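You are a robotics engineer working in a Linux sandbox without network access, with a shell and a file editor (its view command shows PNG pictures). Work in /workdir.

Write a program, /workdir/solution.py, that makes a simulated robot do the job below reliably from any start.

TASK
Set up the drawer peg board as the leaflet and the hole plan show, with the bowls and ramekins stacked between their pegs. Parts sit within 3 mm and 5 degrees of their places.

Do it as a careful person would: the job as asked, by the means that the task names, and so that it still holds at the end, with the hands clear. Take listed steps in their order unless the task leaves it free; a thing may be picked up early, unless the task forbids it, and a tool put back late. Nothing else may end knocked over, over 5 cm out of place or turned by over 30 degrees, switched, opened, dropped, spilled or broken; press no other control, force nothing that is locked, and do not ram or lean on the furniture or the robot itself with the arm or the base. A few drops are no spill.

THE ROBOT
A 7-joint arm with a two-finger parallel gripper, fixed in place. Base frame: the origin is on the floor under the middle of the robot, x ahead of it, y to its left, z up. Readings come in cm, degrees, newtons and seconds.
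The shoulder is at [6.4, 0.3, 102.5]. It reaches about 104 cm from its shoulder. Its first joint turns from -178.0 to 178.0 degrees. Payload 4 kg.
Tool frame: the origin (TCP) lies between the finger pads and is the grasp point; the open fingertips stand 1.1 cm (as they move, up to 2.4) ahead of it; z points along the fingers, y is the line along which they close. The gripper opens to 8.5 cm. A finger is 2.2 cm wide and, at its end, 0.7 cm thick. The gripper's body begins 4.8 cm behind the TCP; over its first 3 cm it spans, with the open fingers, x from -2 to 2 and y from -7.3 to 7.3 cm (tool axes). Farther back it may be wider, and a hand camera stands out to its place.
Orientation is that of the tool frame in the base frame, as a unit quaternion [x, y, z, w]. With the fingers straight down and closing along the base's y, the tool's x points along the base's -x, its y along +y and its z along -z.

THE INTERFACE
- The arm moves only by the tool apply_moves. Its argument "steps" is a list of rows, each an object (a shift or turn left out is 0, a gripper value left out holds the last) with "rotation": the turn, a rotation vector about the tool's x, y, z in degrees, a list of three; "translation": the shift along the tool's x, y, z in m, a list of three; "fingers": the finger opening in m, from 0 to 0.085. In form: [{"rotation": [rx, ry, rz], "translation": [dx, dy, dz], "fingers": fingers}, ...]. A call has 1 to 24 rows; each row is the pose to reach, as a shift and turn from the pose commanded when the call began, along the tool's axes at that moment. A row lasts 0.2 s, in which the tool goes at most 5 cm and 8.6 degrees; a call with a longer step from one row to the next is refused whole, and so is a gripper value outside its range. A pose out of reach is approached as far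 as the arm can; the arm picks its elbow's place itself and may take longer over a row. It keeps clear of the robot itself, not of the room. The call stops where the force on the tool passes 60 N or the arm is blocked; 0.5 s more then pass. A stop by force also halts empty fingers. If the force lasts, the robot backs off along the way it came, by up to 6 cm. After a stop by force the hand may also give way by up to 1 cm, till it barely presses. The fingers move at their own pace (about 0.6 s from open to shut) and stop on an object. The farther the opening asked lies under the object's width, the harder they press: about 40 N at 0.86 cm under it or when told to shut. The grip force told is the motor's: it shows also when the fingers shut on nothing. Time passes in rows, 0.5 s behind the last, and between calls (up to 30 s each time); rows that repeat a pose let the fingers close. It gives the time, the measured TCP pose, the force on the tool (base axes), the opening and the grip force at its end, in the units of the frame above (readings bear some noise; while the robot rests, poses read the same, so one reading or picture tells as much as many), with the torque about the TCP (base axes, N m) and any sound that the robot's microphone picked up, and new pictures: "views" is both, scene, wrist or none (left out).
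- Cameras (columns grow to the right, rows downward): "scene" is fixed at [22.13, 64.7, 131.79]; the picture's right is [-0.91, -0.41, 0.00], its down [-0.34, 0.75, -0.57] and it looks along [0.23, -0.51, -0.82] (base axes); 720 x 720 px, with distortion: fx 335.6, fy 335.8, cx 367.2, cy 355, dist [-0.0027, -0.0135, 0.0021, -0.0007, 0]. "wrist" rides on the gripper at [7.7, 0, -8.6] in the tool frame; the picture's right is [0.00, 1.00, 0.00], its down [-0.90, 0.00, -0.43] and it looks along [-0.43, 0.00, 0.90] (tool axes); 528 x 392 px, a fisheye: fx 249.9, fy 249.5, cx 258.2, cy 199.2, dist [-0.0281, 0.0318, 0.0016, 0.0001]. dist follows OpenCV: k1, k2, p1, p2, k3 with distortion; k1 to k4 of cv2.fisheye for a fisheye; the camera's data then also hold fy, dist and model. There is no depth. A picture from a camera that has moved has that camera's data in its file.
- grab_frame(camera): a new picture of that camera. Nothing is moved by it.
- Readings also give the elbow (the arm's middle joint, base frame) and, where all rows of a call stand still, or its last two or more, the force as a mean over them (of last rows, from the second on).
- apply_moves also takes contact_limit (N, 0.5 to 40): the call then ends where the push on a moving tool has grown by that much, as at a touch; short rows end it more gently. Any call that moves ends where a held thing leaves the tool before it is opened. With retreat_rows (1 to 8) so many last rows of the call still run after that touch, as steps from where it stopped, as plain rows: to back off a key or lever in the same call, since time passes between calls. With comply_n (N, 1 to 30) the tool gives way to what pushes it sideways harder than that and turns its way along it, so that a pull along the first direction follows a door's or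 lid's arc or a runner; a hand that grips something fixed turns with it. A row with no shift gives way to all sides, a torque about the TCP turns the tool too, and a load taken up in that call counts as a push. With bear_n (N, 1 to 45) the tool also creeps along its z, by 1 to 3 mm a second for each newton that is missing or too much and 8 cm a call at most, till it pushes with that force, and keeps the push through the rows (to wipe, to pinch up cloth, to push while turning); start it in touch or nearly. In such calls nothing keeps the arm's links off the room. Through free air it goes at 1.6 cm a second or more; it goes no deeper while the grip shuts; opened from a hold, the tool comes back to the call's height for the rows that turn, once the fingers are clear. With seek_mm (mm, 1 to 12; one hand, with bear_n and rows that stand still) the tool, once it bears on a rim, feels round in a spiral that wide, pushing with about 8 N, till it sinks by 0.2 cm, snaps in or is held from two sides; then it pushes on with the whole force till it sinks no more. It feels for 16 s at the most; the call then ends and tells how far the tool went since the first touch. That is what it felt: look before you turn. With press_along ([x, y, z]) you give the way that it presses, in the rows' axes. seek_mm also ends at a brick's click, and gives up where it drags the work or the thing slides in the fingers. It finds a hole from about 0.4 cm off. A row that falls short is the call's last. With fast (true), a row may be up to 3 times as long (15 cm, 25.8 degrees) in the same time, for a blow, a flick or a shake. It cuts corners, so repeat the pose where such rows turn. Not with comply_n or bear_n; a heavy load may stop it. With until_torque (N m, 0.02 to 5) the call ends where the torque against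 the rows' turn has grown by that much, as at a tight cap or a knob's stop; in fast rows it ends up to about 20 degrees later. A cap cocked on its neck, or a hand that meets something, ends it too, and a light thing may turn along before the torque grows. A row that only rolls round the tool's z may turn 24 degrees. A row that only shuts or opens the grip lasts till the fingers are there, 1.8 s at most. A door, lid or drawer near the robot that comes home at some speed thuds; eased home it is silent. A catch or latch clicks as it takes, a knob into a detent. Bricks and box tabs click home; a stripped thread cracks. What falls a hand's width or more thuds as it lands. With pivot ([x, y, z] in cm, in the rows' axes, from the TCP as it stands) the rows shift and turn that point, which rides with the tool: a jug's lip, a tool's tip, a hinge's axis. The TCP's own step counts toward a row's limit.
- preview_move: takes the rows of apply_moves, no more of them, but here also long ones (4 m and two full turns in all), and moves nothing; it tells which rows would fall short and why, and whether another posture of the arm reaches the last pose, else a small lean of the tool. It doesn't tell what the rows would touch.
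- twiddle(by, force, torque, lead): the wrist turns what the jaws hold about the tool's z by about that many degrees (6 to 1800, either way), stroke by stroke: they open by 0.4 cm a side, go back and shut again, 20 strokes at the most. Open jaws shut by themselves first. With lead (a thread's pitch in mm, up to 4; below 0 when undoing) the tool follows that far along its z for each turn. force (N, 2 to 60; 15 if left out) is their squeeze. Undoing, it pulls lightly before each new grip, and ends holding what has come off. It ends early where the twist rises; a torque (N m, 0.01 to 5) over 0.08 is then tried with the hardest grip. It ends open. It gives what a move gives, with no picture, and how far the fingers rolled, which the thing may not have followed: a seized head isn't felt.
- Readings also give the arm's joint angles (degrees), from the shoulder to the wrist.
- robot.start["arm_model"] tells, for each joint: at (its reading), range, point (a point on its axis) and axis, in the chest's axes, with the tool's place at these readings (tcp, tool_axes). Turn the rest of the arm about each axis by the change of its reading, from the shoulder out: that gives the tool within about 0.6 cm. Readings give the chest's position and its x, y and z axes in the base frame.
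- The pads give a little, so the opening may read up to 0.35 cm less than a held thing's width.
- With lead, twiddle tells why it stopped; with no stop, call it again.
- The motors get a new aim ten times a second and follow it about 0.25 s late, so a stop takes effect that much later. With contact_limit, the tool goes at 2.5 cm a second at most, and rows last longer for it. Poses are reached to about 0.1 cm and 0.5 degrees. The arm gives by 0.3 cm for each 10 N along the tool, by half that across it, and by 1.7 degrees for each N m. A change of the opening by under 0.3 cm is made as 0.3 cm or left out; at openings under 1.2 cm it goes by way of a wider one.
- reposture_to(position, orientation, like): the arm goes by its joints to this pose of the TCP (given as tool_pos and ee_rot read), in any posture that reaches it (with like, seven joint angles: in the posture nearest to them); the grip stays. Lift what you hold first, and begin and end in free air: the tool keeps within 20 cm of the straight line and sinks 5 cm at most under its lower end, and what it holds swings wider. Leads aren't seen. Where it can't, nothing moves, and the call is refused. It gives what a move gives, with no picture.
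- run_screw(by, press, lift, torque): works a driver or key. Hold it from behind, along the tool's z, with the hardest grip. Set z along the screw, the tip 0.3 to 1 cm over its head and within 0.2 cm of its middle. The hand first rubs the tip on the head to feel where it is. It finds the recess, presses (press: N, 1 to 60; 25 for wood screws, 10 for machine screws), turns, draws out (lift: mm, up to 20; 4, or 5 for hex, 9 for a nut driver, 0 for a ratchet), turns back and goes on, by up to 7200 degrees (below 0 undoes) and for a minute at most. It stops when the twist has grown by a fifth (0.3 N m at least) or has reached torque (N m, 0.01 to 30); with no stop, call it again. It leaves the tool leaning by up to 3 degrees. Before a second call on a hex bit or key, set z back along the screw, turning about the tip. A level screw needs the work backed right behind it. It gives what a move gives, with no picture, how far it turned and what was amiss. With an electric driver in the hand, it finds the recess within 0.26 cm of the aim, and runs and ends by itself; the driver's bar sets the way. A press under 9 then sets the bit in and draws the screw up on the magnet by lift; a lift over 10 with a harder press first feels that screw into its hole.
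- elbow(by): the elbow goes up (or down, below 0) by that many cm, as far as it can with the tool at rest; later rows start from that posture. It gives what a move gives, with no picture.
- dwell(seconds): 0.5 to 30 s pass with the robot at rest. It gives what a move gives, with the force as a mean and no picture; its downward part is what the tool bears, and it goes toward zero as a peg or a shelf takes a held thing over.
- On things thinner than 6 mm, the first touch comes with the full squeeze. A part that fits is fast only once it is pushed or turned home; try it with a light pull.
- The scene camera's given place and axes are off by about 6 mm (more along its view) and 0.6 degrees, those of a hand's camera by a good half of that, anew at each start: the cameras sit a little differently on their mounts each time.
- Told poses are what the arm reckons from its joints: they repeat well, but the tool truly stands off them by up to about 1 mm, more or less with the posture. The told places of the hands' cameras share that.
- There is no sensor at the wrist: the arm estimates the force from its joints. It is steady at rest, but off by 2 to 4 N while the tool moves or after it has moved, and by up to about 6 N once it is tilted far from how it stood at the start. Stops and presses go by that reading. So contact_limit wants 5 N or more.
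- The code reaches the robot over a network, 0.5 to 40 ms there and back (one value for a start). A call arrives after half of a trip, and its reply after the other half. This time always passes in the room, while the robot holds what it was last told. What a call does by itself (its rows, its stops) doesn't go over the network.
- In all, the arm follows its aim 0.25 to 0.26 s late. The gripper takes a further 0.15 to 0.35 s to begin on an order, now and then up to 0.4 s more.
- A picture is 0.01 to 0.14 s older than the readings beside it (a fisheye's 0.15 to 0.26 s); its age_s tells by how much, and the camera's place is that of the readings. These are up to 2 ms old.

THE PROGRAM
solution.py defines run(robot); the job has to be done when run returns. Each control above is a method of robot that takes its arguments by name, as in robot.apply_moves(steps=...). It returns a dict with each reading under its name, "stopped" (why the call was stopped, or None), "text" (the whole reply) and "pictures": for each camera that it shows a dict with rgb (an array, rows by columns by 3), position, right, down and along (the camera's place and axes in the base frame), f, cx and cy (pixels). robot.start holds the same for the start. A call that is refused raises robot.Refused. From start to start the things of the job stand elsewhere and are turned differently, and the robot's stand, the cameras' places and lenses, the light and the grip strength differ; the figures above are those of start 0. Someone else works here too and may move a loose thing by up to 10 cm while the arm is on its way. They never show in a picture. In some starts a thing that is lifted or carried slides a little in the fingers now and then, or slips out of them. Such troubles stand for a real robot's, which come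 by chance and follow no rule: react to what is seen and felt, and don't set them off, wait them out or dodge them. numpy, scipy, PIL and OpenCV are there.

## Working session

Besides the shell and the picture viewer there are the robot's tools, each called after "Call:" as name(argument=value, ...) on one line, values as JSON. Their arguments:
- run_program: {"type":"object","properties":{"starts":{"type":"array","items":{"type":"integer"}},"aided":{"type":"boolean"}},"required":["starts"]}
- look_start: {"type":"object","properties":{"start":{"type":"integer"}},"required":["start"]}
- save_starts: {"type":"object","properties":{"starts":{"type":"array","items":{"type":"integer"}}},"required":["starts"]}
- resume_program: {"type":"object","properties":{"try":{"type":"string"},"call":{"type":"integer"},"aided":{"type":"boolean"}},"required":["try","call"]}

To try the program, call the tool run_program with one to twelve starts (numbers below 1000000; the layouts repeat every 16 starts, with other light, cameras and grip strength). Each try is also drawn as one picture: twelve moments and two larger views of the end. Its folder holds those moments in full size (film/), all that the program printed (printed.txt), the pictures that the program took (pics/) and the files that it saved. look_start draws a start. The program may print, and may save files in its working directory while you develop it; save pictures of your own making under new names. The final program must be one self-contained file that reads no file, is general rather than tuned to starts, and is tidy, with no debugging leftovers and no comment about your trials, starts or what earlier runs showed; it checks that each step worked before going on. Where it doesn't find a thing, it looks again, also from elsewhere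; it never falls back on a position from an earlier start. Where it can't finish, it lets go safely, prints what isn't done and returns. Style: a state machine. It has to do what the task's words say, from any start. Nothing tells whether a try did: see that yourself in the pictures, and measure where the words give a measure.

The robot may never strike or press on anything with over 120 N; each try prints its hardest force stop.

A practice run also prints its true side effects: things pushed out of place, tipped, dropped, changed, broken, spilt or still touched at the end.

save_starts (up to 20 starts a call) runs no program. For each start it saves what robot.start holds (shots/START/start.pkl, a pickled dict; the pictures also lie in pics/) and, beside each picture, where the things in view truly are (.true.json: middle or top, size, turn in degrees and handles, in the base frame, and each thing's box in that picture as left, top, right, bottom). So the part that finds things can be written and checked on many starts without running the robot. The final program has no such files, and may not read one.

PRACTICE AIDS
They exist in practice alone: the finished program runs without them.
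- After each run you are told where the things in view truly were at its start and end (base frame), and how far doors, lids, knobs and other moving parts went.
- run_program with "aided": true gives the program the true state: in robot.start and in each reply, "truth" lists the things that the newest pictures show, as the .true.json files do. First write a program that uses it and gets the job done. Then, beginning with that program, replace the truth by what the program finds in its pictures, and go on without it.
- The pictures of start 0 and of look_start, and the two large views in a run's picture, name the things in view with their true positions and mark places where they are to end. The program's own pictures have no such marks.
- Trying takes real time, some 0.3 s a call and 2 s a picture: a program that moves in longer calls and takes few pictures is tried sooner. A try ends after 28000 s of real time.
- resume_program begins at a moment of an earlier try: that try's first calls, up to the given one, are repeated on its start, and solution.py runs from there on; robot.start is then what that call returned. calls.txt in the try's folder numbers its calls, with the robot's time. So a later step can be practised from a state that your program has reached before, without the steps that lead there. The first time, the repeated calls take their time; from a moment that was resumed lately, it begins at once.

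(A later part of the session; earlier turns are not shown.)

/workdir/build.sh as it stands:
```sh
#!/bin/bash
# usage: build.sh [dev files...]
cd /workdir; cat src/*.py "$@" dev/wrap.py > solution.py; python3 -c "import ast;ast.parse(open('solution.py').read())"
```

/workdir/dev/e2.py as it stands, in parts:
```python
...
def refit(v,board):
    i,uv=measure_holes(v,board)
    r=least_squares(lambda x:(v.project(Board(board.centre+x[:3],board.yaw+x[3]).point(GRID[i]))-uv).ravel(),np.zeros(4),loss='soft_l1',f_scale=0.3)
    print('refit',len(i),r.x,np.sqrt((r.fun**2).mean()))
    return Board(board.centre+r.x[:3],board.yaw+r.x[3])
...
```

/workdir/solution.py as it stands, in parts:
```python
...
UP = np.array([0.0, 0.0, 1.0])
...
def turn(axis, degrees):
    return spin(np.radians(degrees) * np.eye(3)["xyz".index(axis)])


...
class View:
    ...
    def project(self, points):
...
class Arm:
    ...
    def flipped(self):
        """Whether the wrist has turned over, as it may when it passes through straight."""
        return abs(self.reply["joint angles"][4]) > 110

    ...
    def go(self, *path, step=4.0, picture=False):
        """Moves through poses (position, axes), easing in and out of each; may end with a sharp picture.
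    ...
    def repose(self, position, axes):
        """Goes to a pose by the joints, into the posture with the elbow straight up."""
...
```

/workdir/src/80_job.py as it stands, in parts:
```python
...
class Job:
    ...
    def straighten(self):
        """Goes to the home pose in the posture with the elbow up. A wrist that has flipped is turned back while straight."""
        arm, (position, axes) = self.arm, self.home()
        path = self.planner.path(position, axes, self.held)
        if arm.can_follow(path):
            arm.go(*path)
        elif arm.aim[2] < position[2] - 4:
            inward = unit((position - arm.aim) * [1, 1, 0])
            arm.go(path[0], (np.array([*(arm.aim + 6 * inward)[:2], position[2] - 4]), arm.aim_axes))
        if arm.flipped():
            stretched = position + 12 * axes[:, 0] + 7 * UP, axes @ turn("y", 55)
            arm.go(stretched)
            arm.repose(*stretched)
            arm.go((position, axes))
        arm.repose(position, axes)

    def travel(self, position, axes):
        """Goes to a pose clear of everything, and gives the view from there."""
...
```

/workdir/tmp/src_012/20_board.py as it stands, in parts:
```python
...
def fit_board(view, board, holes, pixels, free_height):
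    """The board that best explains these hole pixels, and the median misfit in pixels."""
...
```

```bash
cd /workdir && cat src/35_parts.py src/40_find.py src/45_stereo.py src/20_board.py; cat dev/e8.py; cat tmp/lib.py tmp/lg.sh
```

```text
class Kind(NamedTuple):
    """The shape of one kind of part. `height` runs from foot to rim; a stack grows by `step` a part."""
    name: str
    radius: float
    foot_radius: float
    height: float
    lip: float
    step: float = 0.0


PEG = Kind("peg", 0.98, 0.98, 8.0, 0.35)
BLUE = Kind("blue bowl", 5.89, 2.9, 5.0, 0.2, 1.1)
TEAL = Kind("teal bowl", 4.39, 2.2, 3.79, 0.2, 1.07)
RAMEKIN = Kind("ramekin", 2.76, 2.7, 3.2, 0.04, 2.62)
CREST_RADIUS = 2.54
PIN = 1.0
WALL_SLOPE = 32.8


class Part:
    """A peg or a dish, by the middle of its top and the way its top faces."""

    def __init__(self, kind, top, up=UP):
        self.kind, self.top, self.up = kind, np.array(top, float), np.array(up, float)
        self.shares = np.zeros((1, 1))

    @property
    def foot(self):
        return self.top - self.kind.height * self.up

    @property
    def middle(self):
        return (self.top + self.foot) / 2

    @property
    def lean(self):
        return float(np.degrees(np.arccos(np.clip(self.up[2], -1, 1))))

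    @property
    def share(self):
        """How much of the outline fitted, in the view where it fitted best."""
        return float(self.shares.mean(1).max())

    def inverted(self):
        return Part(self.kind, self.foot, -self.up)

    def within(self, position, axes):
        """The part in the frame of a tool at this pose."""
        return Part(self.kind, (self.top - position) @ axes, self.up @ axes)

    def carried(self, position, axes):
        """The part, given in the tool's frame, when the tool is at this pose."""
        return Part(self.kind, position + axes @ self.top, axes @ self.up)

    def distance(self, points):
        """How far these points are from the part, taken as solid."""
        kind = self.kind
        below = (self.top - points) @ self.up
        aside = np.linalg.norm(points - self.top + below[..., None] * self.up, axis=-1)
        flare = (kind.radius - kind.foot_radius) / kind.height
        wall = (aside - kind.radius + flare * np.clip(below, 0, kind.height)) / np.hypot(1, flare)
        end = np.maximum(-below - (0.0 if kind is PEG else kind.lip), below - kind.height)
        return np.where((wall > 0) & (end > 0), np.hypot(wall, end), np.maximum(wall, end))

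    def surface(self):
        """Points spread over the part's outside."""
        depths = np.linspace(0, 1, 7)[:, None, None]
        radii = self.kind.radius + depths * (self.kind.foot_radius - self.kind.radius)
        spokes = circle(self.up, 10 if self.kind is PEG else 30)
        return (self.top - depths * self.kind.height * self.up + radii * spokes).reshape(-1, 3)


def peg_outline(view, top, up):
    """Pixels on a peg's outline (foot, top, flanks) and the outward direction at each, for any number of pegs."""
    top, up = top[..., None, :], up[..., None, :]
    flank, arc = np.linspace(0.6, PEG.height - 0.3, 11), np.linspace(-1, 1, 22)
    end = np.repeat([-1.0, 1.0, 0.0], 22)[:, None]
    sweep = np.concatenate([arc, arc, np.repeat([-1.0, 1.0], 11)])[:, None]
    depth = np.concatenate([np.repeat([PEG.height, PEG.lip], 22), flank, flank])[:, None]
    fillet = PEG.lip * (end > 0)
    radial = view.place - top - dot(view.place - top, up) * up
    graze = np.arccos(np.minimum(PEG.radius / np.linalg.norm(radial, axis=-1, keepdims=True), 1.0))
    beyond = end * (dot(view.place - top, up) + depth)
    angle = np.where(beyond > 0, np.pi - (np.pi - graze) * sweep, graze * sweep)
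    spoke = np.cos(angle) * unit(radial) + np.sin(angle) * np.cross(up, unit(radial))
    core = top - depth * up + (PEG.radius - fillet) * spoke
    ahead = dot(view.place - core, spoke)
    tangent = np.arccos(fillet / np.maximum(np.hypot(ahead, beyond), 0.5))
    slope = np.abs(end) * (np.arctan2(beyond, ahead) + np.where(beyond > 0, -tangent, tangent))
    normal = np.cos(slope) * spoke + end * np.sin(slope) * up
    pixels = view.project(core + fillet * normal)
    return pixels, unit(view.project(core + (fillet + 0.05) * normal) - pixels)


def rim_outline(view, part):
    """Pixels on the outer edge of a dish's rim, and the outward direction at each."""
    kind, spokes = part.kind, circle(part.up, 90)
    core = part.top + (kind.radius - kind.lip) * spokes
    normal = unit(np.cross(np.cross(part.up, spokes), core - view.place))
    normal *= np.sign(dot(normal, spokes))
    edge = core + kind.lip * normal
    pixels = view.project(edge)
    return pixels, unit(view.project(edge + 0.05 * normal) - pixels)


def wall_in_sight(view, dish):
    """How squarely the outer wall below each point of a dish's rim faces the camera; below zero it is hidden."""
    spokes, slope = circle(dish.up, 90), np.radians(0.0 if dish.kind is RAMEKIN else WALL_SLOPE)
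    return dot(np.cos(slope) * spokes - np.sin(slope) * dish.up, unit(view.place - dish.top - dish.kind.radius * spokes))[:, 0]


def outline(view, part):
    return peg_outline(view, part.top, part.up) if part.kind is PEG else rim_outline(view, part)


def peg_clearness(view, top, up):
    """How clearly the outline shows, from 0 to 1, for each of many supposed pegs."""
    pixels, outward = peg_outline(view, top, up)
    inside, seen = view.at_pixels(view.tone, pixels - 1.5 * outward)
    outside, also_seen = view.at_pixels(view.tone, pixels + 1.5 * outward)
    seen = (seen & also_seen).reshape(*seen.shape[:-1], 3, -1)
    step = np.tanh(np.abs(outside - inside).mean(-1) / 0.2).reshape(seen.shape)
    return ((step * seen).sum(-1) / np.maximum(seen.sum(-1), 8)).mean(-1)


def outline_edges(view, part, search):
    """The best edge within `search` cm of each outline point: pixel, outward direction, weight, and if in sight.

    Where a dish's outer wall shows, the rim has no clean edge: a bowl's wall mirrors the ground, and is left out;
    on a ramekin the bright crest of the rim serves instead.
    """
    pixels, outward = outline(view, part)
    per_cm = 3 * view.focal[0] / np.linalg.norm((part.middle if part.kind is PEG else part.top) - view.place)
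    reach, band = int(max(5, search * per_cm)), int(max(6, 0.33 * per_cm))
    line = pixels[:, None] + outward[:, None] * (np.arange(-reach - band, reach + band + 1) / 3)[:, None]

    def shifted(values, by):
        return values[:, band + by:band + by + 2 * reach + 1]

    mask, seen = view.at_pixels(view.mask[part.kind.name], line)
    seen = shifted(seen, -3) & shifted(seen, 3)
    strength, _ = view.at_pixels(view.strength[part.kind.name], line)
    if part.kind is PEG:
        response = np.linalg.norm(shifted(strength, -3) - shifted(strength, 3), axis=2) / 3
    else:
        response = (shifted(strength, -2) - shifted(strength, 2)) * shifted(mask, -5) * (1.2 - shifted(mask, 5))
    if part.kind is RAMEKIN:
        line = line + (view.project(part.top + CREST_RADIUS * circle(part.up, 90)) - pixels)[:, None]
        glow, mask = (view.at_pixels(image, line)[0] for image in (view.strength["crest"], view.mask[RAMEKIN.name]))
        crest = shifted(cv2.blur(glow, (band // 2 * 2 - 1, 1)), 0) - np.maximum(shifted(glow, -band), shifted(glow, band))
        response = np.where(wall_in_sight(view, part)[:, None] > 0.0, shifted(mask, 0) * crest / 2, response)
    elif part.kind is not PEG:
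        seen &= wall_in_sight(view, part)[:, None] < -0.25
    place, height = peak_place(response * seen)
    inner = (place > 1.1) & (place < 2 * reach - 1.1)
    return pixels + outward * ((place - reach) / 3)[:, None], outward, inner * ramp(height, 2.0, 8.0), seen[:, reach]


def fit_part(views, part, spread, axes=np.eye(3), pivot=None, search=None):
    """Fits a part's outline in these views.

    `spread` tells how far it may have moved: three shifts along `axes` and three turns about them at `pivot`.
    """
    spread = np.array(spread, float)
    free = np.flatnonzero(spread)
    pivot = part.middle if pivot is None else pivot
    search = search or (0.3 if part.kind is PEG else 1.0)

    def moved(x):
        change = np.zeros(6)
        change[free] = x * spread[free]
        rotation = spin(axes @ np.radians(change[3:]))
        return Part(part.kind, pivot + rotation @ (part.top - pivot) + axes @ change[:3], rotation @ part.up)

    def gaps(x):
        guess = moved(x)
        return np.array([dot(outline(view, guess)[0] - e[0], e[1])[:, 0] for view, e in zip(views, edges)])

    def misfit(x):
        scaled = gaps(x) / softness
        return np.append(weights * softness * np.sign(scaled) * np.sqrt(np.log1p(scaled ** 2)), 0.5 * x)

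    x = np.zeros(len(free))
    for narrowing, softness in ((1.0, 2.0), (0.5, 0.8), (0.25, 0.5)):
        edges = [outline_edges(view, moved(x), search * narrowing) for view in views]
        weights = np.array([e[2] for e in edges])
        x = least_squares(misfit, x, max_nfev=25).x
    fitted = moved(x)
    sections = (len(views), 3 if part.kind is PEG else 1, -1)
    seen = np.array([e[3] for e in edges]).reshape(sections)
    fits = ((np.abs(gaps(x)) < (1.0 if part.kind is PEG else 1.4)) & (weights > 0.25)).reshape(sections) & seen
    fitted.shares = fits.sum(2) / np.maximum(seen.sum(2), 0.4 * seen.shape[2])
    return fitted


LEVEL, ANY_WAY = (1.0, 1.0, 0, 0, 0, 0), (1.0, 1.0, 1.0, 12, 12, 12)


def standing_pegs(view, centre, axes, half_size):
    """Upright pegs whose tops show within a level rectangle round `centre`."""
    points = plane_points(centre, axes, half_size, 3)
    brown = np.mean([view.at(view.mask[PEG.name] * view.clear, points - depth * UP)[0] for depth in range(8)], axis=0)
    likely = brown > 0.45
    score = np.zeros(brown.shape, np.float32)
    if likely.any():
        score[likely] = peg_clearness(view, points[likely], UP) * brown[likely] ** 0.5
    pegs = [fit_part([view], Part(PEG, top), LEVEL) for top in points[peaks(score, 13, 0.45)]]
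    return [peg for peg in pegs if peg.share > 0.6]


def upright_dishes(view, kind, centre, axes, half_size):
    """Dishes whose rims show within a level rectangle round `centre`."""
    points = plane_points(centre, axes, np.add(half_size, kind.radius), 4)
    mask, seen = view.at(view.mask[kind.name], points)
    seen = seen.astype(np.float32)

    def mean_over(inner, outer):
        reach = np.hypot(*(np.indices((2 * int(4 * outer) + 3,) * 2) - int(4 * outer) - 1)) / 4
        ring = ((reach >= inner) & (reach <= outer)).astype(np.float32)
        total, share = (cv2.filter2D(image, -1, ring / ring.sum(), borderType=cv2.BORDER_CONSTANT)
                        for image in (mask * seen, seen))
        return total / np.maximum(share, 0.55)

    score = mean_over(kind.radius - 0.8, kind.radius - 0.15) - mean_over(kind.radius + 0.25, kind.radius + 1.0)
    return [fit_part([view], Part(kind, top), LEVEL) for top in points[peaks(score, 15, 0.35)]]


def settle_lying(views, middle, direction):
    """The lying peg that best fits these views near this middle and heading; its ends may be swapped."""
    along, aside, lift, swing, slope = (a.ravel() for a in np.meshgrid(
        np.arange(-1.5, 1.6, 0.3), np.arange(-0.6, 0.7, 0.3), (-0.75, 0, 0.75), np.radians(np.arange(-8, 9, 4)),
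        (-0.2, 0, 0.2)))
    axes = turn("z", direction)
    ups = unit(np.column_stack([np.cos(swing), np.sin(swing), slope])) @ axes.T
    tops = middle + np.column_stack([along, aside, lift]) @ axes.T + ups * PEG.height / 2
    best = sum(peg_clearness(view, tops, ups) for view in views).argmax()
    return fit_part(views, Part(PEG, tops[best], ups[best]), ANY_WAY, search=0.5)


def brown_bars(view, centre, axes, half_size):
    """Middles and headings of brown patches, level with `centre`, that have a lying peg's size."""
    points = plane_points(centre, axes, half_size, 3)
    mask, seen = view.at(view.mask[PEG.name], points)
    x, y = np.meshgrid(*[np.arange(-18, 19) / 3] * 2)
    angles, scores = np.arange(0, 180, 10), []
    for angle in np.radians(angles):
        along, aside = np.abs(x * np.cos(angle) + y * np.sin(angle)), np.abs(y * np.cos(angle) - x * np.sin(angle))
        body = (along < 3.9) & (aside < 0.9)
        border = (along < 5.4) & (aside < 2.0) & ((along > 4.5) | (aside > 1.4))
        scores.append(cv2.filter2D(mask * seen, -1, body / body.sum() - 0.7 * border / border.sum()))
    found = peaks(np.max(scores, axis=0), 9, 0.35)
    return list(zip(points[found], angles[np.argmax(scores, axis=0)[found]] + heading(axes[:, 0])))


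def pin_contrast(view, peg):
    """How much the place of the pin stands out from the ground on both sides of it."""
    aside = unit(np.cross(peg.up, view.place - peg.foot))
    points = peg.foot - np.linspace(0.35, 0.8, 4)[:, None, None] * peg.up + np.linspace(-0.9, 0.9, 13)[:, None] * aside
    tone, seen = view.at(view.tone, points)
    contrast = np.minimum(*(np.abs(tone[:, 4:9] - tone[:, [side]]).mean((1, 2)) for side in (0, -1)))
    return float(contrast.mean()) if seen.all() else np.nan


def raised_points(left, right, table, lowest=2.0):
    """Points of whatever stands up from the table, from two views taken side by side at one height."""
    per_cm, spare, depth = 4, 8, 64
    base = right.place - left.place
    axes = turn("z", heading(base))
    middle = np.array([*left.place[:2], table]) + 20 * axes[:, 1]
    points = plane_points(middle, axes, (70, 50), per_cm)
    images, sights = zip(*(view.at(cv2.cvtColor(view.rgb, cv2.COLOR_RGB2GRAY), points) for view in (left, right)))
    matcher = cv2.StereoSGBM_create(-spare, depth, 7, 400, 3000, disp12MaxDiff=1, uniquenessRatio=15,
                                    speckleWindowSize=150, speckleRange=1, mode=cv2.STEREO_SGBM_MODE_HH)
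    shift = matcher.compute(*(image.astype(np.uint8) for image in images)) / 16.0
    rows, columns = np.indices(shift.shape)
    partner = rows, np.clip(columns - np.round(shift).astype(int), 0, columns.max())
    sights = [cv2.erode(sight.astype(np.uint8), np.ones((9, 9), np.uint8)) > 0 for sight in sights]
    a, b = (cv2.Sobel(image, -1, 1, 0) / 8 for image in (images[0], images[1][partner]))
    power = cv2.blur(a * a + b * b, (7, 7))
    sure = sights[0] & sights[1][partner] & (np.abs(a) > 3) & (2 * cv2.blur(a * b, (7, 7)) > 0.85 * power) & (shift > 0)
    part = shift[sure] / (shift[sure] + per_cm * np.linalg.norm(base))
    found = points[sure] + part[:, None] * (left.place - points[sure])
    _, cell, counts = np.unique(np.round(found / 1.5), axis=0, return_inverse=True, return_counts=True)
    found = (np.column_stack([np.bincount(cell.ravel(), found[:, k]) for k in range(3)]) / counts[:, None])[counts >= 6]
    return found[found[:, 2] > table + lowest]


def dark_dots(view, centre, half_size):
    """Places of hole-sized dark dots on a bright ground, taken to lie level with `centre`."""
    points = plane_points(centre, np.eye(3), (half_size, half_size), 5)
    red, seen = view.at(np.ascontiguousarray(view.rgb[..., 0]), points)
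    core = cv2.GaussianBlur(red, (0, 0), 1.0)
    ring = np.zeros((11, 11), np.uint8)
    cv2.circle(ring, (5, 5), 5, 1, 1)
    ground = cv2.erode(cv2.GaussianBlur(red, (0, 0), 0.7), ring)
    lowest = core <= cv2.erode(core, np.ones((7, 7), np.uint8))
    return points[lowest & seen & (core < 0.86 * ground) & (ground > 50)]


def grow_lattice(dots, seed):
    """Dots that continue a square cross of neighbours round the seed, and their lattice indices."""
    offsets = dots[:, :2] - dots[seed, :2]
    length = np.hypot(*offsets.T)
    near = offsets[(length > 0.75 * PITCH) & (length < 1.3 * PITCH)]
    for a in near:
        cross = np.array([[-a[1], a[0]], -a])
        gaps = np.linalg.norm(near[None] - cross[:, None], axis=2)
        if gaps.min(1).max() > 0.6:
            continue
        basis, origin = np.array([a, near[gaps[0].argmin()]]), np.zeros(2)
        for reach in (1, 2, 4, 8, 8):
            exact = (offsets - origin) @ np.linalg.inv(basis)
            index = np.round(exact)
            member = (np.abs(exact - index).max(1) < 0.13) & (np.abs(index).max(1) <= reach)
            design = np.column_stack([index[member], np.ones(member.sum())])
            if np.linalg.matrix_rank(design) < 3:
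                return None
            solved = np.linalg.lstsq(design, offsets[member], rcond=None)[0]
            basis, origin = solved[:2], solved[2]
            if np.linalg.det(basis) < 0.4 * PITCH ** 2:
                return None
        return np.flatnonzero(member), index[member].astype(int)
    return None


def fit_board(view, board, holes, pixels, free_height):
    """The board that best explains these hole pixels, and the median misfit in pixels."""
    def moved(x):
        return Board(board.centre + [x[0], x[1], x[3] if free_height else 0.0], board.yaw + x[2])

    fit = least_squares(lambda x: (view.project(moved(x).point(DOTS[holes])) - pixels).ravel(),
                        np.zeros(3 + free_height), loss="soft_l1", f_scale=0.5)
    return moved(fit.x), float(np.median(np.hypot(*fit.fun.reshape(-1, 2).T)))


def outline_fit(view, board):
    """How well the green front edge and the bare wood at the other edges agree with `board`."""
    run = np.linspace(-1, 1, 25)
    front = np.column_stack([17 * run, 0 * run - 10.3, 0 * run])
    others = np.concatenate([np.column_stack([17 * run, 0 * run + 10.0, 0 * run]),
                             np.column_stack([0 * run - 18.0, 8 * run, 0 * run]),
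                             np.column_stack([0 * run + 18.0, 8 * run, 0 * run])])
    colours, seen = view.at(view.rgb, board.point(front))
    green = seen & (colours[:, 1] > 1.05 * colours[:, 0])
    colours, seen = view.at(view.rgb, board.point(others))
    inner, _ = view.at(view.rgb, board.point(GRID[:8] + [2, 6, 0]))
    wood = np.median(inner[:, 2] / (inner[:, 0] + 1))
    foreign = seen & (colours[:, 2] / (colours[:, 0] + 1) > wood + 0.17) & (colours[:, 0] > 50)
    return green.mean() - foreign.mean()


def find_board(view, around, half_size, least=14):
    """Searches a picture for the grid of holes; gives the board and its count of holes, or None."""
    dots = dark_dots(view, around, half_size)
    spent = np.zeros(len(dots), bool)
    found = []
    for seed in range(len(dots)):
        lattice = None if spent[seed] else grow_lattice(dots, seed)
        if lattice is None or len(lattice[0]) < least:
            continue
        members, index = lattice
        spent[members] = True
        windows = []
        for _ in range(4):
            index = np.column_stack([index[:, 1], -index[:, 0]])
            for column in range(index[:, 0].min() - 4, index[:, 0].max()):
                for row in range(index[:, 1].min() - 2, index[:, 1].max()):
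                    cell = index - [column, row]
                    inside = (cell >= 0).all(1) & (cell < [9, 5]).all(1)
                    windows.append((inside.sum(), members[inside], cell[inside] @ [1, 9]))
        most = max(w[0] for w in windows)
        for count, member, holes in windows:
            if count < max(least, most - 1):
                continue
            seen, model = dots[member, 0] + 1j * dots[member, 1], GRID[holes, 0] + 1j * GRID[holes, 1]
            yaw = np.angle(np.vdot(model - model.mean(), seen - seen.mean()))
            centre = seen.mean() - np.exp(1j * yaw) * model.mean()
            board = Board([centre.real, centre.imag, around[2]], np.degrees(yaw))
            board, misfit = fit_board(view, board, holes, view.project(dots[member]), True)
            if misfit < 1.6:
                found.append((count + 10 * outline_fit(view, board), board, count))
    if not found:
        return None
    return max(found, key=lambda f: f[0])[1:]


def fit_mount(sights, board, mount=None):
    """Fits the board, and the camera's mount unless it is given, to the holes seen in several views.

    `sights` holds for each view the indices and pixels of its holes. Gives mount, board and misfit in pixels.
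    """
    def unpacked(x):
        return x[4:] if mount is None else mount, Board(board.centre + x[:3], board.yaw + x[3])

    def misfit(x):
        trial_mount, trial_board = unpacked(x)
        for view, _, _ in sights:
            view.set_mount(trial_mount)
        return np.concatenate([(view.project(trial_board.point(DOTS[holes])) - pixels).ravel() for view, holes, pixels in sights])

    x = least_squares(misfit, np.zeros(10 if mount is None else 4), loss="soft_l1", f_scale=0.3).x
    return *unpacked(x), float(np.percentile(np.abs(misfit(x)), 80))
def run(robot):
    j=Job(robot); arm=j.arm
    j.room=Room(Board([47.8,31.6,75.5],-44)); j.room.seated=set(PEG_HOLES)
    j.planner=Planner(arm,j.room,np.array([7.7,0,-8.6])); arm.fingers=0.0
    def attempt(name,p,a,like=True):
        try:
            if like: arm.repose(p,a)
            else: arm.note(robot.reposture_to(position=p.tolist(),orientation=Rotation.from_matrix(a).as_quat().tolist())); arm.aim,arm.aim_axes=p,a
            say(name,'ok',arm.reply['joint angles'],arm.opening); return True
        except robot.Refused as e: say(name,'refused',np.round(arm.joints_for(p,a,0.5)))
    arm.go(*j.planner.path(*j.home(),None)); say(arm.reply['joint angles'])
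    p,a=j.home()
    for out,up,pitch in ((12,7,55),(20,5,50),(25,8,60),(22,0,45),(30,15,75)):
        s=p+out*a[:,0]+up*UP,a@turn('y',pitch)
        if attempt(f'from home {out} {up} {pitch}',*s): break
    else:
      for out,up,pitch in ((20,5,50),(25,8,60),(28,8,70)):
        s=p+out*a[:,0]+up*UP,a@turn('y',pitch); arm.go(s); say(arm.reply['joint angles'])
        if attempt(f'in place {out} {up} {pitch}',*s): break
    attempt('home',p,a)
import glob,pickle,json,time
for _f in sorted(glob.glob('/workdir/src/*.py')): exec(compile(open(_f).read(),_f,'exec'))
np.set_printoptions(precision=2, suppress=True, linewidth=180)
def shot(s): return pickle.load(open(f'/workdir/shots/{s}/start.pkl','rb'))
def truth(s): return json.load(open(f'/workdir/shots/{s}/pics/000_scene.true.json'))['things']
def true_board(s):
    b=truth(s)[0]; B=Board(b['centre'][:2]+[75.5],b['yaw']); return Board(B.point([0,.25,0]),B.yaw)
def rlog(r): return pickle.load(open(glob.glob(f'/workdir/runs/{r}*/log.pkl')[0],'rb'))
def calib(shots,board):
    obs=[]
    for pic in shots:
        v=View(pic); b=find_board(v,board.centre,30)[0]; i,uv=measure_holes(v,b); obs.append((v,i,uv))
    def f(x):
        b=Board(board.centre+x[6:9],board.yaw+x[9]); out=[]
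        for v,i,uv in obs:
            v.set_mount(x[:6]); out.append((v.project(b.point(DOTS[i]))-uv).ravel())
        return np.concatenate(out)
    r=least_squares(f,np.zeros(10),loss='soft_l1',f_scale=0.3)
    print('cal',np.degrees(r.x[:3]),r.x[3:],np.sqrt((r.fun**2).mean()),[len(o[1]) for o in obs])
    return r.x[:6],Board(board.centre+r.x[6:9],board.yaw+r.x[9])
def wview(d,mount,g):
    v=View(d['pictures']['wrist'],mount); R=Rotation.from_quat(d['ee_rot']).as_matrix()
    return paint(mask_hand(v,np.array(d['tool_pos']),R,d['opening']),g)
import re
def dbg(*a): pass
say=print
def rmount(r):
    t=[l for l in open(glob.glob(f'/workdir/runs/{r}*/log.txt')[0]) if l.startswith('MOUNT')][-1]
    m,c,y=[json.loads(x) for x in re.findall(r'\[.*?\]',t)]
    return np.array(m),Board(c,y[0])

def draw(v,parts,s=2):
    im=cv2.resize((255*(v.rgb/255)**0.7).astype(np.uint8)[...,::-1],None,fx=s,fy=s,interpolation=cv2.INTER_CUBIC)
    cs,_=cv2.findContours(cv2.resize(v.clear,None,fx=s,fy=s,interpolation=cv2.INTER_NEAREST),cv2.RETR_LIST,cv2.CHAIN_APPROX_NONE); cv2.drawContours(im,cs,-1,(255,0,255),1)
    for part in parts:
        for p in outline(v,part)[0]: cv2.circle(im,tuple(np.round((p+.5)*s-.5).astype(int).tolist()),1,(0,255,0),-1)
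    return im
def crop(v,parts,pt,r=60,s=3):
    im=cv2.copyMakeBorder(draw(v,parts,s),r*s,r*s,r*s,r*s,cv2.BORDER_CONSTANT); x,y=np.clip(np.round(v.project(pt)).astype(int),0,[527,391])*s
    return im[y:y+2*r*s,x:x+2*r*s].copy()
def grid(ims,cols,f='tmp/z.png'):
    ims=list(ims)
    while len(ims)%cols: ims.append(ims[0]*0)
    cv2.imwrite(f,np.vstack([np.hstack(ims[i:i+cols]) for i in range(0,len(ims),cols)]))
def oldcal(r):
    L=rlog(r); s=int(r.split('start')[1]); pics=[d['pictures']['wrist'] for t,d in L if t=='cal' and d.get('pictures')]
    m,B=calib(pics,true_board(s)); return L,m,B,table_grey(View(pics[0],m),B)
def pose(d): return np.array(d['tool_pos']),Rotation.from_quat(d['ee_rot']).as_matrix()
def load_run(r):
    L=rlog(r); m,B=rmount(r); k=[i for i,(t,d) in enumerate(L) if t=='CALIBRATE' and d.get('pictures')][0]
    g=table_grey(View(L[k][1]['pictures']['wrist'],m),B)
    return L,m,B,g,(lambda i:wview(L[i][1],m,g))
def mkjob(s):
    d=pickle.load(open('/workdir/tmp/rooms.pkl','rb'))[s]
    class Rb: start=d['start']; log=[0]; tag=''
    j=Job(Rb); room=j.room=Room(Board(d['c'],d['y'])); K={k.name:k for k in (PEG,BLUE,TEAL,RAMEKIN)}
    room.loose=[Part(K[n],t) for n,t in d['loose']]; room.note_rack([p for p in room.loose if p.kind is PEG])
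    room.clutter=None if d['clutter'] is None else cKDTree(d['clutter']); room.on_table=np.array([p.top[:2] for p in room.loose])
    j.planner=Planner(j.arm,room,d['cam']); return j
#!/bin/bash
# usage: lg.sh RUN from to
awk -v a="$2" -v b="$3" '{ if (match($0,/^  \[[0-9]+\]/)) { n=substr($0,RSTART+3,RLENGTH-4)+0 } if (n>=a && n<=b) print }' /workdir/runs/$1*/log.txt | grep -v "every row is in reach" | grep -v "peg near" | sed -e "s/(Kind(name='\([a-z ]*\)'[^)]*)/(\1/" -e 's/apply_ //' | cut -c1-${4:-200}
```

```bash
cd /workdir && python3 - <<'E'
import re
p='src/80_job.py'; s=open(p).read()
old=s[s.index("        if arm.flipped():\n            stretched"):s.index("        arm.repose(position, axes)\n\n    def travel")]
new='''        if arm.flipped():
            for reach, rise, pitch in ((20, 5, 50), (25, 8, 60), (28, 8, 70)):
                arm.go((position + reach * axes[:, 0] + rise * UP, axes @ turn("y", pitch)))
            arm.repose(arm.aim, arm.aim_axes)
'''
s=s.replace(old,new); open(p,'w').write(s)
p='src/20_board.py'; s=open(p).read()
s=s.replace("def fit_board(view, board, holes, pixels, free_height):","def fit_board(view, board, holes, pixels):").replace("[x[0], x[1], x[3] if free_height else 0.0], board.yaw + x[2])","x[:3], board.yaw + x[3])").replace("np.zeros(3 + free_height)","np.zeros(4)").replace("view.project(dots[member]), True)","view.project(dots[member]))")
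open(p,'w').write(s)
E
./build.sh && grep -n "def fit_board" -A9 solution.py; nproc; free -g; df -h /workdir | tail -1; ls runs | tail -30
```

```text
219:def fit_board(view, board, holes, pixels):
220-    """The board that best explains these hole pixels, and the median misfit in pixels."""
221-    def moved(x):
222-        return Board(board.centre + x[:3], board.yaw + x[3])
223-
224-    fit = least_squares(lambda x: (view.project(moved(x).point(DOTS[holes])) - pixels).ravel(),
225-                        np.zeros(4), loss="soft_l1", f_scale=0.5)
226-    return moved(fit.x), float(np.median(np.hypot(*fit.fun.reshape(-1, 2).T)))
227-
228-
2
               total        used        free      shared  buff/cache   available
Mem:               3           0           3           0           0           3
Swap:              0           0           0
/dev/vda        252G  5.9G   76G   8% /
008_start4
008_start7
009_start4
010_start10
010_start5
011_start0
011_start1
012_start2
012_start3
012_start4
012_start5
012_start6
012_start7
012_start8
012_start9
013_start5
014_start10
014_start11
014_start12
014_start13
018_start11
018_start14
018_start15
018_start2
018_start3
018_start5
018_start6
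018_start8
019_start2
020_start2
```

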